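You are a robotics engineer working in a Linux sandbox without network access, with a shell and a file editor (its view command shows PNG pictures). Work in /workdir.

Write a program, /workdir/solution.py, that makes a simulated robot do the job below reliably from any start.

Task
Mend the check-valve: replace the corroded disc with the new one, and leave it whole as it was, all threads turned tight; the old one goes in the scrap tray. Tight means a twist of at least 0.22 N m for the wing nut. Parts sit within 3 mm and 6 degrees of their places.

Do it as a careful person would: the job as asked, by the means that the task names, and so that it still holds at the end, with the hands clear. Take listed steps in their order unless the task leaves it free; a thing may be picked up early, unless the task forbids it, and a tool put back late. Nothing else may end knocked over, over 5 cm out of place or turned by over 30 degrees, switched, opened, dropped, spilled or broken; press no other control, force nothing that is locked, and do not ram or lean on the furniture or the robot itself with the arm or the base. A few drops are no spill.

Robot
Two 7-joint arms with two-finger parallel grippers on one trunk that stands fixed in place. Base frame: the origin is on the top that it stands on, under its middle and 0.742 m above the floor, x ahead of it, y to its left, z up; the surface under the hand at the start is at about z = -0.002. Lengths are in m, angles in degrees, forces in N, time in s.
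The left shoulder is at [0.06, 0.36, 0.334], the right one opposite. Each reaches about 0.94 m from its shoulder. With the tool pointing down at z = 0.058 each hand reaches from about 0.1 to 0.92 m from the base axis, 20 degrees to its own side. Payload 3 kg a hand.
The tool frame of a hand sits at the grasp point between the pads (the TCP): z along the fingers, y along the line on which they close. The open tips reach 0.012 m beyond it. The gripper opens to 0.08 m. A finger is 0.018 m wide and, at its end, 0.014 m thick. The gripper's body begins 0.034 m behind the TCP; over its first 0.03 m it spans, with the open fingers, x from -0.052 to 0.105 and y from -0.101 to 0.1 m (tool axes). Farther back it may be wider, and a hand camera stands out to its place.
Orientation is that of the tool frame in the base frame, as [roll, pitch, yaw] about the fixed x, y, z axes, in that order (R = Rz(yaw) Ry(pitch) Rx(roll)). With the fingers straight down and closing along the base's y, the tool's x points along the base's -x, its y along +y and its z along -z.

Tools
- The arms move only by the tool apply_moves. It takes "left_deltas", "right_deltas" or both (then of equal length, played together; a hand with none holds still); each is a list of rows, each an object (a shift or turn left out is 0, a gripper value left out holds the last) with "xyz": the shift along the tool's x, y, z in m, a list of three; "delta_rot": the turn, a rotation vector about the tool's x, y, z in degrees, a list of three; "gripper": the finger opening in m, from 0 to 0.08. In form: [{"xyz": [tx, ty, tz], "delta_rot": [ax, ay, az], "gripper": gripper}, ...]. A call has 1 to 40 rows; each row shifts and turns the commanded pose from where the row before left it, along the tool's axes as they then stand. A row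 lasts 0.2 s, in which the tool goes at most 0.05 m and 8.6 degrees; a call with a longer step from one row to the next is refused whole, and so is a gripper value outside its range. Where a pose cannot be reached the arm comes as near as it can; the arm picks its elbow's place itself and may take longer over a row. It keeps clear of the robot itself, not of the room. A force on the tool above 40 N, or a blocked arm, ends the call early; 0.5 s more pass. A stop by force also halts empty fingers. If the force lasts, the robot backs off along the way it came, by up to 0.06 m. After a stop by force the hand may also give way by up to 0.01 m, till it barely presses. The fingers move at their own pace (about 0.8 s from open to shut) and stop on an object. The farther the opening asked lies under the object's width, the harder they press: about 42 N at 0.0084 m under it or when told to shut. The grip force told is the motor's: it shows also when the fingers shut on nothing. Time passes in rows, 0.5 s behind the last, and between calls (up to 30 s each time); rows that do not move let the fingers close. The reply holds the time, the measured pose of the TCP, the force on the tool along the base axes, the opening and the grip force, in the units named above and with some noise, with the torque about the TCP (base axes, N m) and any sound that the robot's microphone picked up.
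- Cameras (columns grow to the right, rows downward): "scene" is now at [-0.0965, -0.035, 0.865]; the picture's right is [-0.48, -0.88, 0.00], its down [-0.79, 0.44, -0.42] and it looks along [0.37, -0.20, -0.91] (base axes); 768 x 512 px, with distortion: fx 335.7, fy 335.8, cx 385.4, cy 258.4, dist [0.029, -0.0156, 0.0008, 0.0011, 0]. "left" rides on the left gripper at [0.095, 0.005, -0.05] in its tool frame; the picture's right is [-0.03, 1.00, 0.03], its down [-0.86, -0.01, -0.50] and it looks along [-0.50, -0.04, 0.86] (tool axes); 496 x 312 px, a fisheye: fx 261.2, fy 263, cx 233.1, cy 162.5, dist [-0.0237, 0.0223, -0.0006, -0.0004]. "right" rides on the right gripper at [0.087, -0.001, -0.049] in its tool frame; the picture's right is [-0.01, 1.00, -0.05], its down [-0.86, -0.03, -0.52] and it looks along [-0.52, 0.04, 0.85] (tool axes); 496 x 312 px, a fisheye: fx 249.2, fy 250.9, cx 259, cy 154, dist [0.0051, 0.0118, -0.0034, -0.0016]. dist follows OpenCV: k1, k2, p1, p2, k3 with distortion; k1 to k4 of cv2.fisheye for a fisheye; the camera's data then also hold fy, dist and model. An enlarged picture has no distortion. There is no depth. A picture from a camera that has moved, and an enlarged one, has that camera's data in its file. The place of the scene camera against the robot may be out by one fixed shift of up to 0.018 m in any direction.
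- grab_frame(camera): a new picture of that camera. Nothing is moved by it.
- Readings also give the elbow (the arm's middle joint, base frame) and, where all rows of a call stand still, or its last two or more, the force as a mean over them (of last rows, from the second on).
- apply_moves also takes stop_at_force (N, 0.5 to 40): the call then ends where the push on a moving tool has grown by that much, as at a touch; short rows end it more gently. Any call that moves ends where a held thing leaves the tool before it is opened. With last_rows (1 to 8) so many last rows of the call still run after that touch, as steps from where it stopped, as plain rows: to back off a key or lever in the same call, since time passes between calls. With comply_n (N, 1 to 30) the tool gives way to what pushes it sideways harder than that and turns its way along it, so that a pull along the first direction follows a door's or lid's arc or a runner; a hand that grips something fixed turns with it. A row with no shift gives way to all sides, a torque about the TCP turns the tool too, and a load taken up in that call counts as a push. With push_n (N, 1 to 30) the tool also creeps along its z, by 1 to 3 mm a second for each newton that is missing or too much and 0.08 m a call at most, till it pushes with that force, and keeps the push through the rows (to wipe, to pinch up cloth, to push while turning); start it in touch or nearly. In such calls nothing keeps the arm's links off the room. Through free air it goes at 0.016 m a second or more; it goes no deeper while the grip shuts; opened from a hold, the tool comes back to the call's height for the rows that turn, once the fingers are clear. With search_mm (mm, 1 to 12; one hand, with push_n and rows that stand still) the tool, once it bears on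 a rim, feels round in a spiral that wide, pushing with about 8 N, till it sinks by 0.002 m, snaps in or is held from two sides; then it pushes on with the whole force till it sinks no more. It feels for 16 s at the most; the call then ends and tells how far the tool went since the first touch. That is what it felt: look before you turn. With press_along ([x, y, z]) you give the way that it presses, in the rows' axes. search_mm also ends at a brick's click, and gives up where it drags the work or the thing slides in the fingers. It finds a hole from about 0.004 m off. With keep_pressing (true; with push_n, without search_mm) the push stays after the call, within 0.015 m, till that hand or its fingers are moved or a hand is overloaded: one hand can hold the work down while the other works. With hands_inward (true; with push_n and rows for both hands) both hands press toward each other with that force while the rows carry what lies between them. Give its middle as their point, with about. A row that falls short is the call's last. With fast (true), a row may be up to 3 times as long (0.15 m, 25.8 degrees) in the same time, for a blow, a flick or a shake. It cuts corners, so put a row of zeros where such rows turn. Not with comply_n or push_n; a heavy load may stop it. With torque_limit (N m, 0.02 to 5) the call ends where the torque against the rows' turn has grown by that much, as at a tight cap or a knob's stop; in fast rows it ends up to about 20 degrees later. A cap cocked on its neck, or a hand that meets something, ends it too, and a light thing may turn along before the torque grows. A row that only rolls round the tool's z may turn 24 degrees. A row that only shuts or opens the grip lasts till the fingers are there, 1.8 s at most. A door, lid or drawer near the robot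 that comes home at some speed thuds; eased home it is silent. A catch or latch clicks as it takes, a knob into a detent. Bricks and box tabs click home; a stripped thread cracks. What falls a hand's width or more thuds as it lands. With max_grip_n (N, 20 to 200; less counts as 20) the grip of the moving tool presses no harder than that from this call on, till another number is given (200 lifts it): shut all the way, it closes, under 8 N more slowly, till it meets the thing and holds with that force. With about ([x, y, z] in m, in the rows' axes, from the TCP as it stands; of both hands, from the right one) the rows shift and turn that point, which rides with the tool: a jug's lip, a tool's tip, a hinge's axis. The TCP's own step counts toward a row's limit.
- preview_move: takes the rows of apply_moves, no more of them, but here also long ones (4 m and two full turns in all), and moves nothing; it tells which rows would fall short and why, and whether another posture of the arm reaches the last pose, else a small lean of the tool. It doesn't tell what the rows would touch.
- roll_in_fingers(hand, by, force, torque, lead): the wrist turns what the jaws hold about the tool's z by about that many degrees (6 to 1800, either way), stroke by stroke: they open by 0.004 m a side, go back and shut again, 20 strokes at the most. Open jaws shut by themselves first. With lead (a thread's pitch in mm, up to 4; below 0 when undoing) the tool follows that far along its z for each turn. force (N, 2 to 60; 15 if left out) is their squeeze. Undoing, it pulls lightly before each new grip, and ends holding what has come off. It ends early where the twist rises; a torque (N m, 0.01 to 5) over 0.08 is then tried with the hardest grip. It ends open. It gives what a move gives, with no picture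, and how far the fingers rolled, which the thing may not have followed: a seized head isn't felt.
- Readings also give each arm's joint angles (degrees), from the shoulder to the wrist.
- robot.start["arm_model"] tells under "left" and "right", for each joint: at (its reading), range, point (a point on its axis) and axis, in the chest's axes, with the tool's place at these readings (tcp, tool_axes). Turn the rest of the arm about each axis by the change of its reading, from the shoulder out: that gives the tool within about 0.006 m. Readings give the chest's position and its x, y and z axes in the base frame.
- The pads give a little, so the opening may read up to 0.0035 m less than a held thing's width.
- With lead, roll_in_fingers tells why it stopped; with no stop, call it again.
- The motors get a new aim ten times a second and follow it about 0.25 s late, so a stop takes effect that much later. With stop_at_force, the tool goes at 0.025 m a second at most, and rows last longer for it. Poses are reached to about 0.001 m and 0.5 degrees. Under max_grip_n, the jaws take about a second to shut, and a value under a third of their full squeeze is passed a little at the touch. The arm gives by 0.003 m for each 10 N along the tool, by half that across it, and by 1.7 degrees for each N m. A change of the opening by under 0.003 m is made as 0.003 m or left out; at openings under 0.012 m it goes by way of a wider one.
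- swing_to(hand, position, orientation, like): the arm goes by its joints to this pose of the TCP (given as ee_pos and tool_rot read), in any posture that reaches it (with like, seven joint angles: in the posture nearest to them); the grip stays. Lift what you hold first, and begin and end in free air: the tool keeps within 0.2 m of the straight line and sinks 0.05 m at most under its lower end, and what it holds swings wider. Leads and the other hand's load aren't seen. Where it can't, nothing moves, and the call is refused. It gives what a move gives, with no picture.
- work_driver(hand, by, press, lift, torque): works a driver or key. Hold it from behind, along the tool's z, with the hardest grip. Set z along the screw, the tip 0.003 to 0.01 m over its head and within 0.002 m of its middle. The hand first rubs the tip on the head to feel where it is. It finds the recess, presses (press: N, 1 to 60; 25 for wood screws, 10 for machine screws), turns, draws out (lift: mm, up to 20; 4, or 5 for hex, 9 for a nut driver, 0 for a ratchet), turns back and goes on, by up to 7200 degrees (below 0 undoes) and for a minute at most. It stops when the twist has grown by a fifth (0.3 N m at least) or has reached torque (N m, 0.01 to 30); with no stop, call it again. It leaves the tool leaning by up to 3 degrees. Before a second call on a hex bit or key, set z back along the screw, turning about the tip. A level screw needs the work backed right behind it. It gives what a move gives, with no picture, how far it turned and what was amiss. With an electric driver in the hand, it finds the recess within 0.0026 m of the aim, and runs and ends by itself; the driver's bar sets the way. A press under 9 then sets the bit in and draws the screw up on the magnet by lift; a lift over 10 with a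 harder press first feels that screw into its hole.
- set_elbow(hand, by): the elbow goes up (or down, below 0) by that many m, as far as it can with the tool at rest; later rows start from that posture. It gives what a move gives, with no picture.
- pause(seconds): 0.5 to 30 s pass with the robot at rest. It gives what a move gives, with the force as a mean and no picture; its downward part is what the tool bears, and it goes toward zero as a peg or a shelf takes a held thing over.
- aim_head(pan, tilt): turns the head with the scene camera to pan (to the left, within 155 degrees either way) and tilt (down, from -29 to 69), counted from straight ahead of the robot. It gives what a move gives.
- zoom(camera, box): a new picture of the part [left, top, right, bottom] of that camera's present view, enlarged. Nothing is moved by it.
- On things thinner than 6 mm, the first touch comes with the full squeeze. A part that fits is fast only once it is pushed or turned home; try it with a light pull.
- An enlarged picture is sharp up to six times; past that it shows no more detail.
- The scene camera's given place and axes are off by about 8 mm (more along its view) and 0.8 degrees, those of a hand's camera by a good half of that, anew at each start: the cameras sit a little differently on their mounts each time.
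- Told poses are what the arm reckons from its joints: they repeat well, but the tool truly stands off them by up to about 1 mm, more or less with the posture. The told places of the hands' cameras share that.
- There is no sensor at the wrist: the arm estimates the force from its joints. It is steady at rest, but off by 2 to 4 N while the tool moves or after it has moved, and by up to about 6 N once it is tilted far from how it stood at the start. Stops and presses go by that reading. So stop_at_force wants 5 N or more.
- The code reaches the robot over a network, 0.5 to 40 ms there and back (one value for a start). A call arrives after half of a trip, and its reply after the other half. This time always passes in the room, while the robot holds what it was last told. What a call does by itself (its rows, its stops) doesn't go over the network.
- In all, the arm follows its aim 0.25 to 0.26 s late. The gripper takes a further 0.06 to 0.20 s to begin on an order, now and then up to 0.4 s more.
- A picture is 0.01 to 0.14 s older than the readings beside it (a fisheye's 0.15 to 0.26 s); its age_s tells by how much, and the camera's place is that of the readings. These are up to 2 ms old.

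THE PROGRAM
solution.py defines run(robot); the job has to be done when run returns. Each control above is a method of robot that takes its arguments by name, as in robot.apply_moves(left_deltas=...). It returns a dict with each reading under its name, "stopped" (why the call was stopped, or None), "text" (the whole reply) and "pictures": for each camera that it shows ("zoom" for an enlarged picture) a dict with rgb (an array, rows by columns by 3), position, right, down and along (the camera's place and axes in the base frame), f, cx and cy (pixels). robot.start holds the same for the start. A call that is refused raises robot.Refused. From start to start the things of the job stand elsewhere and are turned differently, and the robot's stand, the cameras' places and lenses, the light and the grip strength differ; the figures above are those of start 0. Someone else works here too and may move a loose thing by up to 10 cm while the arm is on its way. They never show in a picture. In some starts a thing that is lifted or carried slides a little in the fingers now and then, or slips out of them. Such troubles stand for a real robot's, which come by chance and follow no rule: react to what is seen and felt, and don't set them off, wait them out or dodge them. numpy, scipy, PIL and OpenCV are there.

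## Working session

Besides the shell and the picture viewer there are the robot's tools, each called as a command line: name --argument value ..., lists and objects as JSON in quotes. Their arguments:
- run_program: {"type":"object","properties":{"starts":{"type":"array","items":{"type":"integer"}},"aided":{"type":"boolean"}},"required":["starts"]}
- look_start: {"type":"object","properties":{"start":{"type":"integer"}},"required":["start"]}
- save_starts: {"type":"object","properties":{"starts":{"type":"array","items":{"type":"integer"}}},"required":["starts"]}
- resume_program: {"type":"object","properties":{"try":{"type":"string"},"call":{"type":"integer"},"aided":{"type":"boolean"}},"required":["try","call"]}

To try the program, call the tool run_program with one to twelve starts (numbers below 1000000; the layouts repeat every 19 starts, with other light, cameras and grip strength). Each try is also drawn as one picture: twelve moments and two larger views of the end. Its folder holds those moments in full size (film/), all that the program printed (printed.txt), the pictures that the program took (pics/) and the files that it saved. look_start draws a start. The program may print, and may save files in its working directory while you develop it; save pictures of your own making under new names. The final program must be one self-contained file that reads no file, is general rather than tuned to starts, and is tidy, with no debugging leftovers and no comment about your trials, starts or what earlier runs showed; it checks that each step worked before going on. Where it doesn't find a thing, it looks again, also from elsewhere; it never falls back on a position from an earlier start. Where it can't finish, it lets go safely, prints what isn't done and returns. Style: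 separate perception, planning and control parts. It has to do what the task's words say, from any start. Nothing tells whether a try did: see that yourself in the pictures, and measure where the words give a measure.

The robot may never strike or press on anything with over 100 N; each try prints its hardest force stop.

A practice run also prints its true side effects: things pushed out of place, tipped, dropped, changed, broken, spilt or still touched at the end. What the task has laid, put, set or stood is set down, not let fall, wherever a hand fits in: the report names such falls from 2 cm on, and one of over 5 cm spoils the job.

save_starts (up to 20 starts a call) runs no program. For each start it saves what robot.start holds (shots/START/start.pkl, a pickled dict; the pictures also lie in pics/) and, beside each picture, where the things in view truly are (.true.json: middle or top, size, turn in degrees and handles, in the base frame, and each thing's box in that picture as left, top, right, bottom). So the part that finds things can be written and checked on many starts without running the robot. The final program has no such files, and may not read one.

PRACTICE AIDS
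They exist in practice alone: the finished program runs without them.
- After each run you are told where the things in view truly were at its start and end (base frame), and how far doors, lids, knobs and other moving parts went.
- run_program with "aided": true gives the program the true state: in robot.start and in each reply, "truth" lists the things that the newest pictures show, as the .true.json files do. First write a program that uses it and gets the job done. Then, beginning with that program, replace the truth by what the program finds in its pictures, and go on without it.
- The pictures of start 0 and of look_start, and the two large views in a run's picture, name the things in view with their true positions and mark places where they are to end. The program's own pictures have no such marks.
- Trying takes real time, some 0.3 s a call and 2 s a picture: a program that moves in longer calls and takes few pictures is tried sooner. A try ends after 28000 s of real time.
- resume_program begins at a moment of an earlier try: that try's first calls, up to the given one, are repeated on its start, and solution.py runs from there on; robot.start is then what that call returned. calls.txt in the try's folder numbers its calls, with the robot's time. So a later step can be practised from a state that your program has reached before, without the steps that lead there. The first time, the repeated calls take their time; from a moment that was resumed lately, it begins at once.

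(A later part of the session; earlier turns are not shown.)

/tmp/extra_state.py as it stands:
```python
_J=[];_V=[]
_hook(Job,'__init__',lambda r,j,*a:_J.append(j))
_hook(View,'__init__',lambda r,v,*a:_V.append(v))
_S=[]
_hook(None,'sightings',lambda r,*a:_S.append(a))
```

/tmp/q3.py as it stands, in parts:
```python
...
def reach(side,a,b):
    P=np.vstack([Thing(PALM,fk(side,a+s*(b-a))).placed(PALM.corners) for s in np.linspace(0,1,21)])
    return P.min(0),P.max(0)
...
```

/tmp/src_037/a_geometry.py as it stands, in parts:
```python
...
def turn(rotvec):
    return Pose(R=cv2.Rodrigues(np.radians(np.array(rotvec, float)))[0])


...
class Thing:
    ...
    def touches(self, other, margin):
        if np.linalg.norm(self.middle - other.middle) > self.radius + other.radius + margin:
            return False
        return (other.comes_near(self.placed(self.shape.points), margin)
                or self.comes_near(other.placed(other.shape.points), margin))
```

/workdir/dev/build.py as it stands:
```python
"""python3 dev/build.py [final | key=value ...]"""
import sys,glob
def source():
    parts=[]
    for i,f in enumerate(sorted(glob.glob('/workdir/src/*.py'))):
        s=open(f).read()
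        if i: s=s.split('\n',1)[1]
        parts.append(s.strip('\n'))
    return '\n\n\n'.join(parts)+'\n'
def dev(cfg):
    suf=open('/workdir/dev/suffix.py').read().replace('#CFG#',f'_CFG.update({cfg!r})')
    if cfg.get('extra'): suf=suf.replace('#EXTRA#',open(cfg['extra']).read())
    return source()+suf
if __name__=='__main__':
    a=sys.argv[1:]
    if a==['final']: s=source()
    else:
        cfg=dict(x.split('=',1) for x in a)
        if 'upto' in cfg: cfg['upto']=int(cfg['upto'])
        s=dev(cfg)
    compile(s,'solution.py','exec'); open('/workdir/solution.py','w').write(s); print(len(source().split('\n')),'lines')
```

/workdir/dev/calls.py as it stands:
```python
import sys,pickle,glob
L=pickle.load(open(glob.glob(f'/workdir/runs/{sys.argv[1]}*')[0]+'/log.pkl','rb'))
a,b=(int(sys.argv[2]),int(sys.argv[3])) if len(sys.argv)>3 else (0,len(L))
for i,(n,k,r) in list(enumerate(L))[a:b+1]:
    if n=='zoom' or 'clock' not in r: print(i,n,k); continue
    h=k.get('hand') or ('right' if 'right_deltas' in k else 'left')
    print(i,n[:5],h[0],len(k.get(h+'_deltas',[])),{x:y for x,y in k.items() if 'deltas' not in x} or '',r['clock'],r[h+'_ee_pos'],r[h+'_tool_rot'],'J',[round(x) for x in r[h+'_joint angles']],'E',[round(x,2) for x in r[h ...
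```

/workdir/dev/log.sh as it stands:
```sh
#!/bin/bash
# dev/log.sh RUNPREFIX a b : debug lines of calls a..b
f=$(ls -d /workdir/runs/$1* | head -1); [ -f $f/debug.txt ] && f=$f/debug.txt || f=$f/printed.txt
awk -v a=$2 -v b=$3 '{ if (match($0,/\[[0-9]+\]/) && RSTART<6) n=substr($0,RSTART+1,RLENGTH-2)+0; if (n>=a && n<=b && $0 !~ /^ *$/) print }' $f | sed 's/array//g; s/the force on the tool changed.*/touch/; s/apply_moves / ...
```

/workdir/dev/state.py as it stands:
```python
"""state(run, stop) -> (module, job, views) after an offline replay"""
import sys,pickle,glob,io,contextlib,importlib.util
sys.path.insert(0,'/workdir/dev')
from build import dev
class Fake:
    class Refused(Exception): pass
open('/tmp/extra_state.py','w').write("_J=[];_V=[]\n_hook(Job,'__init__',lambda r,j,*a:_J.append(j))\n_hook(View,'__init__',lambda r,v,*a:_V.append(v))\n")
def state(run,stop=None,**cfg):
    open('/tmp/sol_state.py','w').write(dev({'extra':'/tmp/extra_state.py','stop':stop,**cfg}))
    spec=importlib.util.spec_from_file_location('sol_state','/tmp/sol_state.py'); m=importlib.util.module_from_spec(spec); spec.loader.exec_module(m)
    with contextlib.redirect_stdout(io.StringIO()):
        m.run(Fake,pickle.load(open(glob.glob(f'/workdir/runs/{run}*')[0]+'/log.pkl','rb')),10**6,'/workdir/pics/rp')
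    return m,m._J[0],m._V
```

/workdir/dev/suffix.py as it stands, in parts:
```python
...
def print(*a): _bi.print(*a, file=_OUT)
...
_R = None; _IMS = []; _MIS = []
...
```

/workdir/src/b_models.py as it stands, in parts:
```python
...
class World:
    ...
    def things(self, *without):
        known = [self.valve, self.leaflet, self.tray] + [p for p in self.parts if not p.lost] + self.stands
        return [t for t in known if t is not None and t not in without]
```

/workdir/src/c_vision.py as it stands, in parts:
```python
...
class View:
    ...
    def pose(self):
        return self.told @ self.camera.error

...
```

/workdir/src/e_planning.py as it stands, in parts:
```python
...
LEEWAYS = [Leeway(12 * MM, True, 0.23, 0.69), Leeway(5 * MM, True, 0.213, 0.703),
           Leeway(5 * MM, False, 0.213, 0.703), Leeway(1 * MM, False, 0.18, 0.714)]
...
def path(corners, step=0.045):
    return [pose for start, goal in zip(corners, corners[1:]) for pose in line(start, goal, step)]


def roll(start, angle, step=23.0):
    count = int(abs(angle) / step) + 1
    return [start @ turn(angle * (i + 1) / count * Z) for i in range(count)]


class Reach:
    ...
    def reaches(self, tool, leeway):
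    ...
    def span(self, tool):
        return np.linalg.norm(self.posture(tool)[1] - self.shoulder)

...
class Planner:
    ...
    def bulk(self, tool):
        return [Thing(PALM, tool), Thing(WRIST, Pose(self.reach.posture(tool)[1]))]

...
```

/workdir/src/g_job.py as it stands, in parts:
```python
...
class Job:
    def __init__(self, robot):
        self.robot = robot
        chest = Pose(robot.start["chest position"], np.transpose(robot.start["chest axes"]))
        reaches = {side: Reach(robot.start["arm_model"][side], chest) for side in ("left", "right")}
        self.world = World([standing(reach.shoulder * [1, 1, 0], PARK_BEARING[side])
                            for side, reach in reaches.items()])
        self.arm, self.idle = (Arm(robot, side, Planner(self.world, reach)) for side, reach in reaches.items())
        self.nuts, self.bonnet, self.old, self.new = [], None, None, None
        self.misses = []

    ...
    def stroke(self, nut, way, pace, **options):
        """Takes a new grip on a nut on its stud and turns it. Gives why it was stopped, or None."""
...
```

run_program --starts '[53,55,42,52,45,46]' --aided true

```text
start 53: the program ran to its end; ended at 814 s after 322 calls; force stops 0; side effects: none; picture: runs/038_start53/film.png
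truly, at the start (base frame, m): new disc middle [0.166, -0.073, 0.028], turned 167.0 degrees; valve bonnet middle [0.363, -0.201, 0.083], turned -84.0 degrees; wing nut middle [0.357, -0.145, 0.085], turned -25.0 degrees; wing nut middle [0.369, -0.256, 0.086], turned -73.0 degrees; scrap tray top [0.383, -0.441, -0.003], turned -105.0 degrees; clamping nut middle [0.401, -0.604, 0.001], turned -59.0 degrees; scrap tray middle [0.383, -0.441, 0.008], turned -105.0 degrees; clamping nut middle [0.311, -0.608, 0.001], turned -56.0 degrees; valve leaflet middle [0.585, -0.306, 0.124], turned -88.0 degrees; channel plate middle [0.392, -0.758, 0.009], turned -84.0 degrees; plate rest middle [0.373, -0.763, 0.0], turned -108.0 degrees; channel plate middle [0.487, -0.78, 0.009], turned -102.0 degrees; channel plate middle [0.321, -0.788, 0.009], turned -87.0 degrees; channel plate middle [0.253, -0.758, 0.009], turned -88.0 degrees
truly, at the end (base frame, m): valve bonnet middle [0.364, -0.201, 0.083], turned -84.0 degrees; wing nut middle [0.357, -0.145, 0.084], turned 142.0 degrees; wing nut middle [0.369, -0.257, 0.084], turned 66.0 degrees; corroded disc middle [0.385, -0.433, 0.032], turned 66.0 degrees; scrap tray top [0.383, -0.441, -0.003], turned -105.0 degrees; injector leaflet middle [0.473, 0.562, 0.124], turned -81.0 degrees; cap nut middle [0.358, 0.262, 0.021], turned -27.0 degrees; nozzle middle [0.33, 0.436, 0.022], turned -89.0 degrees
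The valve has its new disc and is closed tight; the corroded disc is in the scrap tray.
calls 323 clock 814 real 736 cpu 34

start 55: the program ran to its end; ended at 886 s after 352 calls; force stops 0; side effects: none; picture: runs/038_start55/film.png
truly, at the start (base frame, m): new disc middle [0.425, -0.285, 0.025], turned 59.0 degrees; valve bonnet middle [0.357, -0.264, 0.078], turned -95.0 degrees; wing nut middle [0.362, -0.211, 0.079], turned -95.0 degrees; wing nut middle [0.353, -0.318, 0.079], turned -95.0 degrees; scrap tray top [0.29, -0.428, -0.005], turned -106.0 degrees; valve leaflet middle [0.605, -0.301, 0.131], turned -96.0 degrees; scrap tray middle [0.29, -0.428, 0.005], turned -106.0 degrees; clamping nut middle [0.287, -0.664, -0.001], turned -82.0 degrees; clamping nut middle [0.229, -0.655, -0.001], turned -99.0 degrees
truly, at the end (base frame, m): new disc middle [0.357, -0.264, 0.051], turned 59.0 degrees; valve bonnet middle [0.357, -0.264, 0.078], turned -95.0 degrees; wing nut middle [0.362, -0.211, 0.079], turned 34.0 degrees; wing nut middle [0.353, -0.318, 0.078], turned -67.0 degrees; corroded disc middle [0.292, -0.419, 0.029], turned 100.0 degrees; scrap tray top [0.29, -0.428, -0.005], turned -106.0 degrees; injector leaflet middle [0.612, 0.433, 0.131], turned -89.0 degrees; cap nut middle [0.449, 0.241, 0.023], turned -99.0 degrees; nozzle middle [0.439, 0.375, 0.02], turned -90.0 degrees; stop disc middle [0.3, 0.375, -0.003], turned -62.0 degrees
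[183] the bonnet is not where it was
[204] the bonnet left the fingers
The valve has its new disc and is closed tight; the corroded disc is in the scrap tray.
calls 353 clock 886 real 817 cpu 58

start 42: the program ran to its end; ended at 819 s after 318 calls; force stops 0; side effects: none; picture: runs/038_start42/film.png
truly, at the start (base frame, m): new disc middle [0.351, -0.175, 0.027], turned 66.0 degrees; valve bonnet middle [0.361, -0.35, 0.081], turned -95.0 degrees; wing nut middle [0.365, -0.295, 0.082], turned 137.0 degrees; wing nut middle [0.356, -0.405, 0.081], turned -95.0 degrees; scrap tray top [0.384, -0.57, -0.004], turned -97.0 degrees; scrap tray middle [0.384, -0.57, 0.008], turned -97.0 degrees; valve leaflet middle [0.613, -0.326, 0.129], turned -95.0 degrees; clamping nut middle [0.274, -0.753, 0.0], turned -122.0 degrees; clamping nut middle [0.183, -0.741, 0.0], turned -81.0 degrees; cap nut middle [0.404, 0.203, 0.021], turned -109.0 degrees
truly, at the end (base frame, m): new disc middle [0.361, -0.35, 0.053], turned 65.0 degrees; valve bonnet middle [0.361, -0.35, 0.08], turned -94.0 degrees; wing nut middle [0.365, -0.295, 0.081], turned 58.0 degrees; wing nut middle [0.356, -0.405, 0.081], turned -75.0 degrees; corroded disc middle [0.383, -0.57, 0.031], turned -95.0 degrees; scrap tray top [0.384, -0.57, -0.004], turned -97.0 degrees; injector leaflet middle [0.627, 0.368, 0.129], turned -90.0 degrees; nozzle middle [0.452, 0.276, 0.021], turned -157.0 degrees; cap nut middle [0.404, 0.203, 0.021], turned -109.0 degrees; stop disc middle [0.348, 0.282, -0.002], turned -87.0 degrees; parts holder middle [0.394, 0.543, 0.005], turned -94.0 degrees
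The valve has its new disc and is closed tight; the corroded disc is in the scrap tray.
calls 319 clock 819 real 709 cpu 35

start 52: the program ran to its end; ended at 830 s after 337 calls; force stops 0; side effects: none; picture: runs/038_start52/film.png
truly, at the start (base frame, m): new disc middle [0.454, -0.182, 0.03], turned -79.0 degrees; valve bonnet middle [0.367, -0.239, 0.083], turned -89.0 degrees; wing nut middle [0.366, -0.185, 0.085], turned -165.0 degrees; wing nut middle [0.368, -0.293, 0.085], turned -32.0 degrees; scrap tray top [0.314, -0.415, 0.0], turned -109.0 degrees; valve leaflet middle [0.588, -0.147, 0.121], turned -85.0 degrees; clamping nut middle [0.364, -0.637, 0.004], turned -99.0 degrees; clamping nut middle [0.297, -0.652, 0.004], turned -111.0 degrees; scrap tray middle [0.314, -0.415, 0.01], turned -109.0 degrees; channel plate middle [0.363, -0.768, 0.012], turned -88.0 degrees; plate rest middle [0.35, -0.807, 0.003], turned -60.0 degrees; channel plate middle [0.461, -0.803, 0.012], turned -92.0 degrees; channel plate middle [0.263, -0.798, 0.012], turned -89.0 degrees; cap nut middle [0.364, 0.247, 0.027], turned -53.0 degrees; channel plate middle [0.18, -0.8, 0.009], turned -89.0 degrees
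truly, at the end (base frame, m): new disc middle [0.367, -0.239, 0.056], turned -85.0 degrees; valve bonnet middle [0.368, -0.239, 0.083], turned -89.0 degrees; wing nut middle [0.366, -0.185, 0.084], turned -141.0 degrees; wing nut middle [0.368, -0.293, 0.084], turned 134.0 degrees; corroded disc middle [0.317, -0.407, 0.034], turned -88.0 degrees; scrap tray top [0.314, -0.415, 0.0], turned -109.0 degrees; injector leaflet middle [0.557, 0.541, 0.121], turned -77.0 degrees; nozzle middle [0.413, 0.357, 0.025], turned -82.0 degrees; cap nut middle [0.364, 0.247, 0.027], turned -53.0 degrees; copper ring middle [0.275, 0.282, 0.015], turned -51.0 degrees; stop disc middle [0.284, 0.368, 0.002], turned -38.0 degrees
[164] the new disc is not where it was
The valve has its new disc and is closed tight; the corroded disc is in the scrap tray.
calls 338 clock 830 real 750 cpu 40

start 45: the program ran to its end; ended at 734 s after 302 calls; force stops 0; side effects: none; picture: runs/038_start45/film.png
truly, at the start (base frame, m): new disc middle [0.184, -0.199, 0.036], turned -119.0 degrees; valve bonnet middle [0.378, -0.2, 0.091], turned -84.0 degrees; wing nut middle [0.372, -0.143, 0.093], turned -169.0 degrees; wing nut middle [0.384, -0.256, 0.094], turned 150.0 degrees; scrap tray top [0.354, -0.438, 0.004], turned -41.0 degrees; scrap tray middle [0.354, -0.438, 0.015], turned -41.0 degrees; valve leaflet middle [0.608, -0.264, 0.127], turned -96.0 degrees; clamping nut middle [0.335, -0.612, 0.008], turned -85.0 degrees; clamping nut middle [0.276, -0.616, 0.008], turned -47.0 degrees
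truly, at the end (base frame, m): new disc middle [0.378, -0.199, 0.063], turned -119.0 degrees; valve bonnet middle [0.378, -0.2, 0.091], turned -84.0 degrees; wing nut middle [0.372, -0.143, 0.092], turned 82.0 degrees; wing nut middle [0.384, -0.256, 0.092], turned -156.0 degrees; corroded disc middle [0.345, -0.431, 0.04], turned 126.0 degrees; scrap tray top [0.354, -0.438, 0.004], turned -41.0 degrees; injector leaflet middle [0.495, 0.498, 0.127], turned -72.0 degrees; cap nut middle [0.382, 0.3, 0.031], turned -74.0 degrees; nozzle middle [0.265, 0.344, 0.03], turned -85.0 degrees
The valve has its new disc and is closed tight; the corroded disc is in the scrap tray.
calls 303 clock 734 real 653 cpu 33

start 46: the program ran to its end; ended at 743 s after 302 calls; force stops 0; side effects: none; picture: runs/038_start46/film.png
truly, at the start (base frame, m): new disc middle [0.264, -0.146, 0.027], turned -137.0 degrees; valve bonnet middle [0.371, -0.196, 0.082], turned -86.0 degrees; wing nut middle [0.367, -0.141, 0.082], turned -86.0 degrees; wing nut middle [0.375, -0.251, 0.084], turned 166.0 degrees; scrap tray top [0.331, -0.417, -0.004], turned -65.0 degrees; scrap tray middle [0.331, -0.417, 0.006], turned -65.0 degrees; clamping nut middle [0.42, -0.609, 0.0], turned -130.0 degrees; clamping nut middle [0.291, -0.605, 0.0], turned -71.0 degrees; valve leaflet middle [0.591, -0.296, 0.123], turned -98.0 degrees; channel plate middle [0.381, -0.754, 0.008], turned -86.0 degrees; channel plate middle [0.464, -0.747, 0.008], turned -86.0 degrees; channel plate middle [0.192, -0.708, 0.006], turned -83.0 degrees; channel plate middle [0.297, -0.76, 0.008], turned -86.0 degrees
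truly, at the end (base frame, m): new disc middle [0.371, -0.196, 0.054], turned -137.0 degrees; valve bonnet middle [0.371, -0.196, 0.081], turned -86.0 degrees; wing nut middle [0.367, -0.141, 0.082], turned 155.0 degrees; wing nut middle [0.375, -0.251, 0.082], turned 85.0 degrees; corroded disc middle [0.328, -0.405, 0.031], turned -90.0 degrees; scrap tray top [0.331, -0.417, -0.004], turned -65.0 degrees; injector leaflet middle [0.501, 0.563, 0.123], turned -83.0 degrees; cap nut middle [0.36, 0.301, 0.025], turned -66.0 degrees; nozzle middle [0.299, 0.435, 0.022], turned -127.0 degrees; stop disc middle [0.296, 0.371, -0.002], turned -60.0 degrees
The valve has its new disc and is closed tight; the corroded disc is in the scrap tray.
calls 303 clock 743 real 658 cpu 32
```

View /workdir/runs/038_start53/film.png

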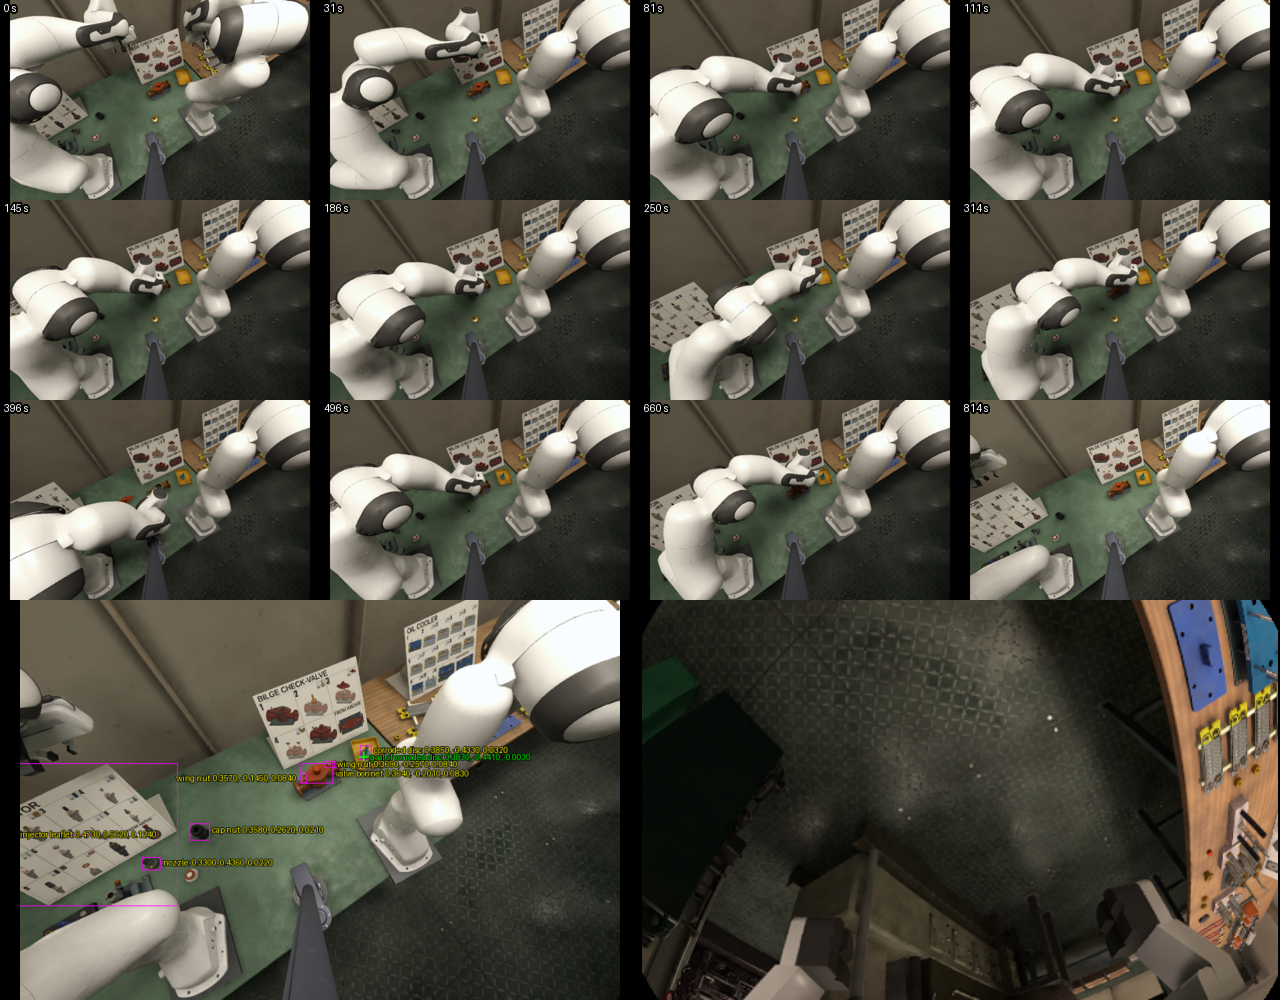

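```bash
cd /workdir && dev/log.sh 038_start53 280 330 170 | grep -v '=='; df -h /workdir | tail -1; du -sh runs
```

```text
[280] 710s stud h 0.34 (was 1.05) yaw 87 dyaw -0 sup 0.88 err [ 0.4 -0.2 -0.5] yaw -0.6 tilt 0.0/0 #56
[282] 720s twist 1 90 dz 0.6 h 0.0 w 15.4 F [-5.2 3. 1.7] T -0.05 err [0.4 0.4 0.2] yaw -0.5 tilt 0.0/0
[287] 732s stud h -0.32 (was 0.00) yaw 66 dyaw 1 sup 0.85 err [ 0.5 -0.5 -0.1] yaw 0.3 tilt 0.0/0 #57
 [289] stopped in row 20 (left hand): the torque grew by the amount asked; is now the measured one
[289] 740s twist 1 35 dz 0.0 h 0.0 w 15.0 F [ 0.9 0.4 -1.9] T 0.19 err [0.4 0.4 0.2] yaw -29.6 tilt 0.0/0
[292] 744s stud h -0.22 (was 0.00) yaw -30 dyaw 30 sup 0.90 err [ 0.4 0.4 -0. ] yaw 0.2 tilt 0.0/0 #58
[294] 749s stud h 0.63 (was 0.74) yaw 70 dyaw -0 sup 0.87 err [ 0.4 0.2 -0.2] yaw -0.2 tilt 0.0/0 #59
[296] 759s twist 1 89 dz 0.4 h 0.0 w 15.0 F [-3.4 -0.2 -0.8] T 0.25 err [ 0.3 -0.1 0.2] yaw -29.9 tilt 0.0/0
[300] 769s stud h 0.25 (was 0.00) yaw -80 dyaw 30 sup 0.87 err [0.4 0.3 0.5] yaw 0.0 tilt 0.0/0 #60
 [302] stopped in row 15 (left hand): the torque grew by the amount asked; is now the measured one
[302] 778s twist 1 -35 dz 0.0 h 0.0 w 15.4 F [-2.9 1.3 -0.6] T 0.23 err [ 0.3 -0.1 0.2] yaw -31.6 tilt 0.0/0
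[305] 781s stud h 0.04 (was 0.00) yaw 46 dyaw 32 sup 0.85 err [ 0.5 -0. 0.3] yaw 0.5 tilt 0.0/0 #61
[307] 784s stud h 0.01 (was -0.22) yaw -30 dyaw 0 sup 0.84 err [0.3 0.5 0.2] yaw 0.3 tilt 0.0/0 #62
 [309] stopped in row 8 (left hand): the torque grew by the amount asked; is now the measured one
[309] 789s twist 1 37 dz 0.0 h 0.0 w 15.4 F [-2.4 -0.3 -1.2] T 0.43 err [0.4 0.4 0.2] yaw -31.7 tilt 0.0/0
[312] 792s stud h 0.04 (was 0.00) yaw -30 dyaw 32 sup 0.89 err [0.3 0.6 0.2] yaw -0.1 tilt 0.0/0 #63
[314] 797s stud h 0.03 (was 0.04) yaw 46 dyaw -0 sup 0.82 err [ 0.3 -0. 0.2] yaw 0.4 tilt 0.0/0 #64
 [316] stopped in row 7 (left hand): the torque grew by the amount asked; is now the measured one
[316] 803s twist 1 -35 dz 0.0 h 0.0 w 15.4 F [-0.8 1.7 1.1] T 0.23 err [ 0.3 -0.1 0.2] yaw -31.9 tilt 0.0/0
[319] 805s stud h -0.18 (was 0.00) yaw 46 dyaw 32 sup 0.84 err [ 0.5 -0. 0. ] yaw 0.5 tilt 0.0/0 #65
The valve has its new disc and is closed tight; the corroded disc is in the scrap tray.
/dev/vda        252G  5.5G   76G   7% /
4.0G	runs
```

run_program --starts '[47,48,49,50,57,58,59,60,62,63]' --aided true

```text
start 47: the program ran to its end; ended at 807 s after 330 calls; force stops 0; side effects: none; picture: runs/039_start47/film.png
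truly, at the start (base frame, m): new disc middle [0.405, -0.091, 0.027], turned -158.0 degrees; valve bonnet middle [0.404, -0.222, 0.083], turned -85.0 degrees; wing nut middle [0.399, -0.166, 0.083], turned -85.0 degrees; wing nut middle [0.409, -0.278, 0.085], turned -178.0 degrees; scrap tray top [0.356, -0.437, -0.005], turned -64.0 degrees; scrap tray middle [0.356, -0.437, 0.006], turned -64.0 degrees; valve leaflet middle [0.638, -0.092, 0.121], turned -89.0 degrees; clamping nut middle [0.349, -0.646, 0.0], turned -76.0 degrees; clamping nut middle [0.417, -0.645, 0.0], turned -92.0 degrees; channel plate middle [0.411, -0.78, 0.008], turned -93.0 degrees; channel plate middle [0.335, -0.788, 0.008], turned -85.0 degrees; plate rest middle [0.386, -0.803, -0.001], turned -88.0 degrees; channel plate middle [0.275, -0.805, 0.008], turned -85.0 degrees; channel plate middle [0.531, -0.775, 0.008], turned -85.0 degrees
truly, at the end (base frame, m): new disc middle [0.404, -0.222, 0.055], turned -157.0 degrees; valve bonnet middle [0.404, -0.222, 0.082], turned -84.0 degrees; wing nut middle [0.399, -0.166, 0.083], turned -9.0 degrees; wing nut middle [0.409, -0.278, 0.083], turned -82.0 degrees; corroded disc middle [0.355, -0.421, 0.031], turned 125.0 degrees; scrap tray top [0.356, -0.437, -0.005], turned -64.0 degrees; injector leaflet middle [0.525, 0.469, 0.121], turned -67.0 degrees; cap nut middle [0.334, 0.316, 0.021], turned -53.0 degrees; nozzle middle [0.34, 0.388, 0.02], turned -75.0 degrees
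[177] the bonnet left the fingers
The valve has its new disc and is closed tight; the corroded disc is in the scrap tray.
calls 331 clock 807 real 797 cpu 44

start 48: the program ran to its end; ended at 819 s after 335 calls; force stops 0; side effects: none; picture: runs/039_start48/film.png
truly, at the start (base frame, m): new disc middle [0.239, -0.171, 0.029], turned 147.0 degrees; valve bonnet middle [0.342, -0.281, 0.084], turned -95.0 degrees; wing nut middle [0.347, -0.225, 0.085], turned -95.0 degrees; wing nut middle [0.336, -0.338, 0.086], turned 162.0 degrees; scrap tray top [0.254, -0.472, -0.004], turned -102.0 degrees; valve leaflet middle [0.563, -0.19, 0.127], turned -93.0 degrees; scrap tray middle [0.254, -0.472, 0.008], turned -102.0 degrees; cap nut middle [0.427, 0.216, 0.021], turned -134.0 degrees; clamping nut middle [0.25, -0.653, 0.0], turned -91.0 degrees
truly, at the end (base frame, m): new disc middle [0.341, -0.281, 0.056], turned 147.0 degrees; valve bonnet middle [0.342, -0.281, 0.084], turned -95.0 degrees; wing nut middle [0.347, -0.225, 0.085], turned 170.0 degrees; wing nut middle [0.336, -0.338, 0.085], turned -74.0 degrees; corroded disc middle [0.281, -0.477, 0.033], turned -108.0 degrees; scrap tray top [0.254, -0.472, -0.004], turned -102.0 degrees; injector leaflet middle [0.6, 0.403, 0.127], turned -98.0 degrees; cap nut middle [0.427, 0.216, 0.021], turned -134.0 degrees; nozzle middle [0.371, 0.275, 0.021], turned -87.0 degrees; stop disc middle [0.296, 0.333, -0.002], turned -110.0 degrees; copper ring middle [0.284, 0.266, 0.011], turned -81.0 degrees
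[164] the corroded disc left the fingers
The valve has its new disc and is closed tight; the corroded disc is in the scrap tray.
calls 336 clock 819 real 822 cpu 41

start 49: the program ran to its end; ended at 860 s after 343 calls; force stops 0; side effects: none; picture: runs/039_start49/film.png
truly, at the start (base frame, m): new disc middle [0.485, -0.258, 0.028], turned -71.0 degrees; valve bonnet middle [0.356, -0.297, 0.085], turned -96.0 degrees; wing nut middle [0.362, -0.24, 0.085], turned -96.0 degrees; wing nut middle [0.349, -0.355, 0.086], turned -37.0 degrees; scrap tray top [0.364, -0.522, -0.005], turned -140.0 degrees; valve leaflet middle [0.608, -0.326, 0.116], turned -96.0 degrees; scrap tray middle [0.364, -0.522, 0.006], turned -140.0 degrees; cap nut middle [0.423, 0.202, 0.023], turned -83.0 degrees; clamping nut middle [0.275, -0.702, -0.001], turned -88.0 degrees
truly, at the end (base frame, m): new disc middle [0.357, -0.298, 0.056], turned -69.0 degrees; valve bonnet middle [0.356, -0.298, 0.084], turned -97.0 degrees; wing nut middle [0.362, -0.24, 0.085], turned 81.0 degrees; wing nut middle [0.349, -0.355, 0.085], turned -63.0 degrees; corroded disc middle [0.367, -0.519, 0.032], turned -96.0 degrees; scrap tray top [0.364, -0.522, -0.005], turned -140.0 degrees; injector leaflet middle [0.627, 0.42, 0.116], turned -88.0 degrees; nozzle middle [0.49, 0.302, 0.021], turned -170.0 degrees; cap nut middle [0.423, 0.202, 0.023], turned -83.0 degrees; copper ring middle [0.353, 0.225, 0.01], turned -96.0 degrees; ring peg middle [0.353, 0.225, 0.002], turned -96.0 degrees; stop disc middle [0.29, 0.333, -0.003], turned -61.0 degrees
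The valve has its new disc and is closed tight; the corroded disc is in the scrap tray.
calls 344 clock 860 real 853 cpu 37

start 50: the program ran to its end; ended at 863 s after 339 calls; force stops 0; side effects: none; picture: runs/039_start50/film.png
truly, at the start (base frame, m): new disc middle [0.172, -0.201, 0.03], turned 89.0 degrees; valve bonnet middle [0.353, -0.282, 0.084], turned -85.0 degrees; wing nut middle [0.348, -0.226, 0.084], turned -85.0 degrees; wing nut middle [0.358, -0.337, 0.085], turned 12.0 degrees; scrap tray top [0.256, -0.52, -0.002], turned -107.0 degrees; scrap tray middle [0.256, -0.52, 0.008], turned -107.0 degrees; valve leaflet middle [0.551, -0.303, 0.119], turned -101.0 degrees; clamping nut middle [0.358, -0.692, 0.002], turned -59.0 degrees; clamping nut middle [0.24, -0.701, 0.002], turned -85.0 degrees; cap nut middle [0.303, 0.242, 0.027], turned -30.0 degrees; copper ring middle [0.223, 0.145, 0.013], turned -107.0 degrees; channel plate middle [0.373, -0.822, 0.011], turned -100.0 degrees; plate rest middle [0.358, -0.813, 0.002], turned -59.0 degrees; ring peg middle [0.223, 0.145, 0.005], turned -107.0 degrees
truly, at the end (base frame, m): valve bonnet middle [0.353, -0.282, 0.084], turned -85.0 degrees; wing nut middle [0.348, -0.226, 0.085], turned 153.0 degrees; wing nut middle [0.358, -0.337, 0.084], turned 65.0 degrees; injector leaflet middle [0.453, 0.443, 0.119], turned -84.0 degrees; cap nut middle [0.303, 0.242, 0.027], turned -30.0 degrees; nozzle middle [0.311, 0.326, 0.024], turned -135.0 degrees
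The valve has its new disc and is closed tight; the corroded disc is in the scrap tray.
calls 340 clock 863 real 843 cpu 34

start 57: the program ran to its end; ended at 692 s after 282 calls; force stops 0; side effects: none; picture: runs/039_start57/film.png
truly, at the start (base frame, m): new disc middle [0.186, -0.095, 0.034], turned 173.0 degrees; valve bonnet middle [0.259, -0.235, 0.089], turned -91.0 degrees; wing nut middle [0.26, -0.179, 0.09], turned -91.0 degrees; wing nut middle [0.258, -0.292, 0.09], turned -91.0 degrees; scrap tray top [0.23, -0.443, 0.002], turned -66.0 degrees; valve leaflet middle [0.469, -0.331, 0.129], turned -86.0 degrees; scrap tray middle [0.23, -0.443, 0.013], turned -66.0 degrees; clamping nut middle [0.158, -0.654, 0.006], turned -129.0 degrees; channel plate middle [0.353, -0.792, 0.011], turned -96.0 degrees; plate rest middle [0.205, -0.754, 0.005], turned -68.0 degrees; channel plate middle [0.216, -0.791, 0.015], turned -91.0 degrees
truly, at the end (base frame, m): new disc middle [0.259, -0.235, 0.062], turned 172.0 degrees; valve bonnet middle [0.26, -0.235, 0.089], turned -91.0 degrees; wing nut middle [0.26, -0.179, 0.091], turned -26.0 degrees; wing nut middle [0.258, -0.292, 0.098], turned 153.0 degrees; corroded disc middle [0.247, -0.419, 0.038], turned 0.0 degrees; scrap tray top [0.23, -0.443, 0.002], turned -66.0 degrees; injector leaflet middle [0.477, 0.517, 0.129], turned -102.0 degrees; cap nut middle [0.275, 0.224, 0.028], turned -118.0 degrees; channel plate middle [0.046, -0.788, 0.015], turned -91.0 degrees
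[267] neither hand has room or reach for the wing nut
[268] neither hand has room or reach for the wing nut
[269] neither hand has room or reach for the wing nut
[270] neither hand has room or reach for the wing nut
[271] neither hand has room or reach for the wing nut
[272] neither hand has room or reach for the wing nut
[273] neither hand has room or reach for the wing nut
[274] neither hand has room or reach for the wing nut
[275] neither hand has room or reach for the wing nut
[276] neither hand has room or reach for the wing nut
Stopped because neither hand has room or reach for the wing nut. Not done: screw the second nut on; tighten the second nut; tighten the first nut; che
calls 283 clock 692 real 682 cpu 29

start 58: the program ran to its end; ended at 936 s after 443 calls; force stops 0; side effects: none; picture: runs/039_start58/film.png
truly, at the start (base frame, m): new disc middle [0.44, -0.29, 0.032], turned -161.0 degrees; valve bonnet middle [0.352, -0.273, 0.087], turned -97.0 degrees; wing nut middle [0.358, -0.217, 0.088], turned -97.0 degrees; wing nut middle [0.345, -0.33, 0.088], turned -97.0 degrees; scrap tray top [0.276, -0.446, -0.001], turned -108.0 degrees; valve leaflet middle [0.601, -0.356, 0.125], turned -94.0 degrees; scrap tray middle [0.276, -0.446, 0.011], turned -108.0 degrees; cap nut middle [0.385, 0.17, 0.027], turned -102.0 degrees; clamping nut middle [0.294, -0.67, 0.003], turned -118.0 degrees
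truly, at the end (base frame, m): new disc middle [0.44, -0.29, 0.032], turned -161.0 degrees; valve bonnet middle [0.492, 0.047, 0.017], turned -97.0 degrees; wing nut middle [0.331, -0.082, 0.007], turned 96.0 degrees; wing nut middle [0.23, -0.054, 0.007], turned -28.0 degrees; corroded disc middle [0.292, 0.047, 0.032], turned 17.0 degrees; scrap tray top [0.276, -0.446, -0.001], turned -108.0 degrees; injector leaflet middle [0.613, 0.383, 0.125], turned -79.0 degrees; nozzle middle [0.461, 0.332, 0.025], turned -142.0 degrees; cap nut middle [0.385, 0.17, 0.027], turned -102.0 degrees; stop disc middle [0.334, 0.28, 0.001], turned -50.0 degrees
[155] the left arm fell short of its goal
[181] the left arm fell short of its goal
[207] the left arm fell short of its goal
[231] the left arm fell short of its goal
[257] the left arm fell short of its goal
[283] the left arm fell short of its goal
[307] the left arm fell short of its goal
[333] the left arm fell short of its goal
[357] the left arm fell short of its goal
[381] the left arm fell short of its goal
Stopped because the left arm fell short of its goal. Not done: put the corroded disc in the scrap tray; put the new disc in; put the bonnet on; screw 
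calls 444 clock 936 real 924 cpu 63

start 59: the program ran to its end; ended at 786 s after 315 calls; force stops 0; side effects: none; picture: runs/039_start59/film.png
truly, at the start (base frame, m): new disc middle [0.361, -0.157, 0.029], turned -102.0 degrees; valve bonnet middle [0.315, -0.302, 0.082], turned -87.0 degrees; wing nut middle [0.313, -0.247, 0.085], turned 171.0 degrees; wing nut middle [0.318, -0.357, 0.085], turned 148.0 degrees; scrap tray top [0.3, -0.479, -0.002], turned -88.0 degrees; scrap tray middle [0.3, -0.479, 0.009], turned -88.0 degrees; valve leaflet middle [0.551, -0.384, 0.132], turned -85.0 degrees; clamping nut middle [0.337, -0.716, 0.002], turned -64.0 degrees
truly, at the end (base frame, m): new disc middle [0.315, -0.302, 0.055], turned -102.0 degrees; valve bonnet middle [0.316, -0.301, 0.082], turned -88.0 degrees; wing nut middle [0.313, -0.247, 0.083], turned 176.0 degrees; wing nut middle [0.318, -0.357, 0.083], turned -108.0 degrees; corroded disc middle [0.299, -0.479, 0.033], turned -87.0 degrees; scrap tray top [0.3, -0.479, -0.002], turned -88.0 degrees; injector leaflet middle [0.475, 0.409, 0.132], turned -88.0 degrees; cap nut middle [0.332, 0.225, 0.021], turned -136.0 degrees; nozzle middle [0.325, 0.3, 0.022], turned -87.0 degrees
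The valve has its new disc and is closed tight; the corroded disc is in the scrap tray.
calls 316 clock 786 real 786 cpu 36

start 60: the program ran to its end; ended at 926 s after 372 calls; force stops 0; side effects: none; picture: runs/039_start60/film.png
truly, at the start (base frame, m): new disc middle [0.387, -0.114, 0.026], turned -1.0 degrees; valve bonnet middle [0.319, -0.259, 0.08], turned -88.0 degrees; wing nut middle [0.318, -0.204, 0.082], turned 104.0 degrees; wing nut middle [0.321, -0.313, 0.08], turned -88.0 degrees; scrap tray top [0.274, -0.417, -0.005], turned -96.0 degrees; valve leaflet middle [0.542, -0.25, 0.116], turned -89.0 degrees; scrap tray middle [0.274, -0.417, 0.006], turned -96.0 degrees; clamping nut middle [0.243, -0.668, -0.001], turned -79.0 degrees; channel plate middle [0.435, -0.775, 0.007], turned -86.0 degrees
truly, at the end (base frame, m): new disc middle [0.319, -0.259, 0.053], turned -1.0 degrees; valve bonnet middle [0.32, -0.258, 0.08], turned -89.0 degrees; wing nut middle [0.318, -0.204, 0.081], turned 84.0 degrees; wing nut middle [0.321, -0.313, 0.08], turned -134.0 degrees; corroded disc middle [0.277, -0.408, 0.03], turned -168.0 degrees; scrap tray top [0.274, -0.417, -0.005], turned -96.0 degrees; injector leaflet middle [0.491, 0.472, 0.116], turned -88.0 degrees; nozzle middle [0.343, 0.323, 0.022], turned -89.0 degrees; cap nut middle [0.276, 0.28, 0.019], turned -84.0 degrees
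[162] the left arm fell short of its goal
[186] the left arm fell short of its goal
The valve has its new disc and is closed tight; the corroded disc is in the scrap tray.
calls 373 clock 926 real 924 cpu 39

start 62: the program ran to its end; ended at 803 s after 319 calls; force stops 0; side effects: none; picture: runs/039_start62/film.png
truly, at the start (base frame, m): new disc middle [0.347, -0.097, 0.027], turned 105.0 degrees; valve bonnet middle [0.36, -0.264, 0.081], turned -86.0 degrees; wing nut middle [0.356, -0.209, 0.083], turned 52.0 degrees; wing nut middle [0.365, -0.319, 0.083], turned 16.0 degrees; scrap tray top [0.326, -0.48, -0.004], turned -97.0 degrees; scrap tray middle [0.326, -0.48, 0.008], turned -97.0 degrees; clamping nut middle [0.324, -0.687, 0.0], turned -41.0 degrees; clamping nut middle [0.237, -0.69, 0.0], turned -91.0 degrees; valve leaflet middle [0.564, -0.322, 0.131], turned -80.0 degrees; channel plate middle [0.367, -0.799, 0.007], turned -91.0 degrees; channel plate middle [0.27, -0.817, 0.007], turned -88.0 degrees; channel plate middle [0.437, -0.819, 0.007], turned -96.0 degrees; plate rest middle [0.318, -0.845, -0.002], turned -83.0 degrees; channel plate middle [0.191, -0.835, 0.007], turned -86.0 degrees; cap nut middle [0.322, 0.26, 0.021], turned -38.0 degrees
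truly, at the end (base frame, m): new disc middle [0.361, -0.263, 0.054], turned 165.0 degrees; valve bonnet middle [0.361, -0.263, 0.081], turned -86.0 degrees; wing nut middle [0.356, -0.209, 0.082], turned 16.0 degrees; wing nut middle [0.365, -0.319, 0.082], turned -102.0 degrees; corroded disc middle [0.325, -0.481, 0.031], turned -85.0 degrees; scrap tray top [0.326, -0.48, -0.004], turned -97.0 degrees; injector leaflet middle [0.525, 0.5, 0.131], turned -82.0 degrees; nozzle middle [0.356, 0.357, 0.023], turned -153.0 degrees; cap nut middle [0.322, 0.26, 0.021], turned -38.0 degrees
The valve has its new disc and is closed tight; the corroded disc is in the scrap tray.
calls 320 clock 803 real 787 cpu 34

start 63: the program ran to its end; ended at 859 s after 334 calls; force stops 0; side effects: none; picture: runs/039_start63/film.png
truly, at the start (base frame, m): new disc middle [0.27, -0.073, 0.033], turned -179.0 degrees; valve bonnet middle [0.345, -0.24, 0.087], turned -83.0 degrees; wing nut middle [0.339, -0.185, 0.09], turned -167.0 degrees; wing nut middle [0.352, -0.294, 0.09], turned -38.0 degrees; scrap tray top [0.259, -0.447, 0.002], turned -134.0 degrees; valve leaflet middle [0.594, -0.218, 0.134], turned -85.0 degrees; clamping nut middle [0.317, -0.625, 0.006], turned -128.0 degrees; scrap tray middle [0.259, -0.447, 0.012], turned -134.0 degrees; clamping nut middle [0.23, -0.671, 0.006], turned -128.0 degrees; plate rest middle [0.341, -0.765, 0.004], turned -86.0 degrees
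truly, at the end (base frame, m): new disc middle [0.346, -0.24, 0.06], turned -136.0 degrees; valve bonnet middle [0.346, -0.24, 0.087], turned -83.0 degrees; wing nut middle [0.339, -0.185, 0.088], turned 52.0 degrees; wing nut middle [0.352, -0.294, 0.088], turned -39.0 degrees; corroded disc middle [0.281, -0.461, 0.037], turned -113.0 degrees; scrap tray top [0.259, -0.447, 0.002], turned -134.0 degrees; injector leaflet middle [0.469, 0.473, 0.134], turned -91.0 degrees; cap nut middle [0.312, 0.276, 0.029], turned -69.0 degrees; nozzle middle [0.321, 0.389, 0.028], turned -109.0 degrees
The valve has its new disc and is closed tight; the corroded disc is in the scrap tray.
calls 335 clock 859 real 834 cpu 36
```

```bash
cd /workdir && dev/log.sh 039_start58 140 260 250 | grep -E 'reach|tray \['; python3 dev/calls.py 039_start58 152 156 | grep -v zoom | cut -c1-220; echo; dev/log.sh 039_start60 140 230 250 | grep -E 'reach|tray \[|lowered'; python3 dev/calls.py 039_start60 162 162| cut -c1-220; python3 dev/calls.py 039_start60 186 186| cut -c1-220; echo; grep -h "out of reach" runs/03[89]*/debug.txt | sed 's/.*approached as far as the arm can: //' | cut -c1-150 | sort | uniq -c | sort -rn | head -30
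```

```text
 [154] left hand out of reach, approached as far as the arm can: row 39 (row 39: the arm would meet the other arm; short by 0.009 m and 7.0 degrees)
 [156] left hand out of reach, approached as far as the arm can: row 1 (row 1: the arm would meet the other arm; short by 0.004 m and 0.0 degrees)
[173] 384s tray [ 273.1 -445.3 -4.6] yaw 162.1 [150. 128. 60.] err [-2.9 0.7 -0.6] yaw -89.9 tilt 0.0/0 #40
 [181] left hand out of reach, approached as far as the arm can: row 21 (row 21: the arm would meet the other arm; short by 0.01 m and 3.0 degrees)
[199] 436s tray [ 277.7 -446.8 -4.6] yaw 162.2 [150. 128. 60.] err [ 1.7 -0.8 -0.6] yaw -89.8 tilt 0.0/0 #48
 [207] left hand out of reach, approached as far as the arm can: row 21 (row 21: the arm would meet the other arm; short by 0.009 m and 2.0 degrees)
[223] 486s tray [ 273.4 -445.3 -4.6] yaw 162.1 [150. 128. 60.] err [-2.6 0.7 -0.6] yaw -89.9 tilt 0.0/0 #55
 [231] left hand out of reach, approached as far as the arm can: row 21 (row 21: the arm would meet the other arm; short by 0.01 m and 3.0 degrees)
[249] 537s tray [ 273.7 -445.3 -4.6] yaw 162.3 [150. 128. 60.] err [-2.3 0.7 -0.6] yaw -89.7 tilt 0.0/0 #63
 [257] left hand out of reach, approached as far as the arm can: row 21 (row 21: the arm would meet the other arm; short by 0.008 m and 2.0 degrees)
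152 apply l 9  344.6 [0.3516, -0.2724, 0.1487] [-179.9, -30.1, -42.6] J [80, 33, -16, 112, -23, 9, -132] E [0.12, 0.13, 0.56] F [0.8, -1.8, -4.0] T -0.07 w 0.0133 
154 apply l 40  354.8 [0.2871, -0.4262, 0.1688] [-175.6, -30.0, -125.5] J [54, 54, 26, 73, 4, 36, 118] E [0.21, 0.1, 0.46] F [0.5, -1.7, -2.4] T -0.09 w 0.0133 
155 apply l 3  355.9 [0.2794, -0.4227, 0.1482] [-175.6, -29.9, -125.6] J [54, 55, 26, 75, 4, 33, 118] E [0.21, 0.1, 0.46] F [-1.1, -3.0, -3.4] T -0.02 w 0.0133 
156 apply l 5  356.6 [0.279, -0.4227, 0.1517] [-175.6, -29.9, -125.6] J [54, 54, 26, 75, 4, 34, 118] E [0.21, 0.1, 0.46] F [-0.9, -2.4, -3.3] T -0.11 w 0.0133 

[152] 356s lowered, left -0.9 F [ 1.5 -1.3 -1.8]
 [162] left hand out of reach, approached as far as the arm can: row 20 (row 20: the arm would meet the other arm; short by 0.003 m and 3.0 degrees)
[169] 388s lowered, left 0.8 F [ 0.4 -1.3 1.7]
[179] 405s tray [ 272.5 -418.6 -8.7] yaw 173.5 [150. 112. 60.] err [-1.5 -1.6 0.3] yaw 89.5 tilt 0.0/0 #39
 [186] left hand out of reach, approached as far as the arm can: row 19 (row 19: the arm would meet the other arm; short by 0.009 m and 3.0 degrees)
[193] 436s lowered, left 0.8 F [ 2.3 -0.2 -1.3]
[203] 453s tray [ 273.8 -418.2 -8.7] yaw 173.4 [141. 112. 60.] err [-0.2 -1.2 0.3] yaw 89.4 tilt 0.0/0 #46
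[214] 479s lowered, left 0.6 F [ 1.9 -1.2 0. ]
[227] 505s lowered, left -0.8 F [ 2.6 0.1 -0.3]
162 apply l 24  376.1 [0.2724, -0.4035, 0.1628] [-179.7, -22.2, -133.0] J [51, 55, 31, 71, -6, 48, 118] E [0.22, 0.1, 0.46] F [1.5, -0.8, -0.3] T -0.05 w 0.0127 
186 apply l 23  424.1 [0.2766, -0.4097, 0.1639] [-179.2, -21.8, -135.9] J [50, 58, 34, 66, -10, 52, 117] E [0.22, 0.1, 0.44] F [1.7, -0.4, -1.9] T 0.03 w 0.0127 

     10 row 1 (row 1: the arm would meet the other arm; short by 0.008 m and 0.0 degrees)
      6 row 21 (row 21: the arm would meet the other arm; short by 0.01 m and 3.0 degrees)
      1 row 39 (row 39: the arm would meet the other arm; short by 0.009 m and 7.0 degrees)
      1 row 21 (row 21: the arm would meet the other arm; short by 0.022 m and 5.0 degrees)
      1 row 21 (row 21: the arm would meet the other arm; short by 0.021 m and 5.0 degrees)
      1 row 21 (row 21: the arm would meet the other arm; short by 0.011 m and 3.0 degrees)
      1 row 21 (row 21: the arm would meet the other arm; short by 0.009 m and 2.0 degrees)
      1 row 21 (row 21: the arm would meet the other arm; short by 0.008 m and 2.0 degrees)
      1 row 20 (row 20: the arm would meet the other arm; short by 0.003 m and 3.0 degrees)
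      1 row 19 (row 19: the arm would meet the other arm; short by 0.009 m and 3.0 degrees)
      1 row 1 (row 1: the arm would meet the other arm; short by 0.004 m and 0.0 degrees)
```

```bash
cd /workdir/dev && ./log.sh 039_start57 255 268 200; cat > /tmp/q.py <<'E'
from state import *
import numpy as np
m,job,V=state('039_start57')
np.set_printoptions(precision=4)
print(len(m._R.log), job.world.back)
names={id(m.SHOULDER):'shoulder',id(m.ARM_BASE):'base',id(m.MAST):'mast'}
for nut in job.nuts:
    print('nut',nut.pose.p,nut.over_seat,nut.pose.yaw)
    for arm in (job.arm,job.idle):
        P=arm.planner
        g,a=P.stroke(nut,1)
        for lw in m.LEEWAYS[-1:]:
            print(arm.side,[(int(P.reach.reaches(t,lw)),round(P.reach.span(t),3),[(i,names.get(id(o.shape),round(o.radius,2))) for i,b in enumerate(P.bulk(t)) for o in job.world.things(nut,*P.own) if b.touches(o,lw.gap)]) for t in m.roll(g.tool@m.turn(a*m.Z),-180)])
E
python3 -c "import sys; sys.path.insert(0,'.'); exec(open('/tmp/q.py').read())" | sed 's/np.float64//g'; grep '==' ../runs/039_start57/debug.txt | head -12
```

```text
[255] 630s match wing nut [368.7 66.2 -1.5] yaw -25.8 sup 0.85 err [ 0.7 0.2 -0.1] yaw 0.2 tilt 0.0/0 #51
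[259] 635s held wing nut shift [-0.4 0.4 -0.3] turn [-0. -0.2 -0.1] sup 0.82 err [ 1. -0.3 0.8] yaw 0.3 tilt 0.2/0 #52
[261] 640s held wing nut shift [ 0. -0.1 0.1] turn [ 0. -0.2 0.2] sup 0.83 err [0.5 0.8 0.8] yaw 0.3 tilt 0.3/0 #53
 [262] stopped in row 13 (left hand): touch
[262] 644s lowered, left 0.5 F [0.5 1.4 1.3]
[263] 661s felt [0.5 0.2 7.9] F [2.6 3.2 8.6] err [ 0.4 0.6 -0.1] yaw 0.9 tilt 1.0/0
[265] 667s tug False dz -3.9 F [ 2.7 -2.5 0.8] err [-0.6 0.5 0.1] yaw -0.0 tilt 1.0/0
[267] 671s MISHAP neither hand has room or reach for the wing nut
[267] 671s == free_hand left
[268] 672s == screw_on wing nut left
[268] 672s MISHAP neither hand has room or reach for the wing nut
[268] 672s == free_hand left
283 0.5576141018882275
nut [ 0.2603 -0.1788  0.0804] 0.0008060647773024399 -26.123049086270886
left [(1, (0.488), []), (1, (0.488), []), (1, (0.488), []), (1, (0.488), []), (1, (0.488), []), (1, (0.488), []), (1, (0.488), []), (1, (0.488), [])]
right [(1, (0.185), []), (1, (0.185), []), (1, (0.185), []), (1, (0.185), []), (1, (0.185), []), (1, (0.185), []), (1, (0.185), []), (1, (0.185), [])]
nut [ 0.2577 -0.2914  0.0867] 0.007065616479079523 152.9828151618032
left [(1, (0.593), []), (1, (0.593), []), (1, (0.593), []), (1, (0.593), []), (1, (0.593), []), (1, (0.593), [(0, 'shoulder')]), (1, (0.593), [(0, 'shoulder')]), (1, (0.593), [])]
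right [(0, (0.124), [(1, 'base')]), (0, (0.124), [(1, 'base')]), (0, (0.124), [(1, 'base')]), (0, (0.124), [(1, 'base')]), (0, (0.124), [(1, 'base')]), (0, (0.124), [(1, 'base')]), (0, (0.124), [(1, 'base')]), (0, (0.124), [(1, 'base')])]
[0] 0s == survey  left
[34] 77s == take_off wing nut left
[96] 231s == put_aside wing nut left
[96] 231s == take_off wing nut left
[157] 381s == put_aside wing nut left
[157] 381s == put_aside bonnet left
[171] 409s == scrap corroded disc left
[186] 439s == put_in new disc left
[198] 462s == put_in bonnet left
[210] 490s == screw_on wing nut left
[252] 621s == screw_on wing nut left
[267] 671s == free_hand  left
```

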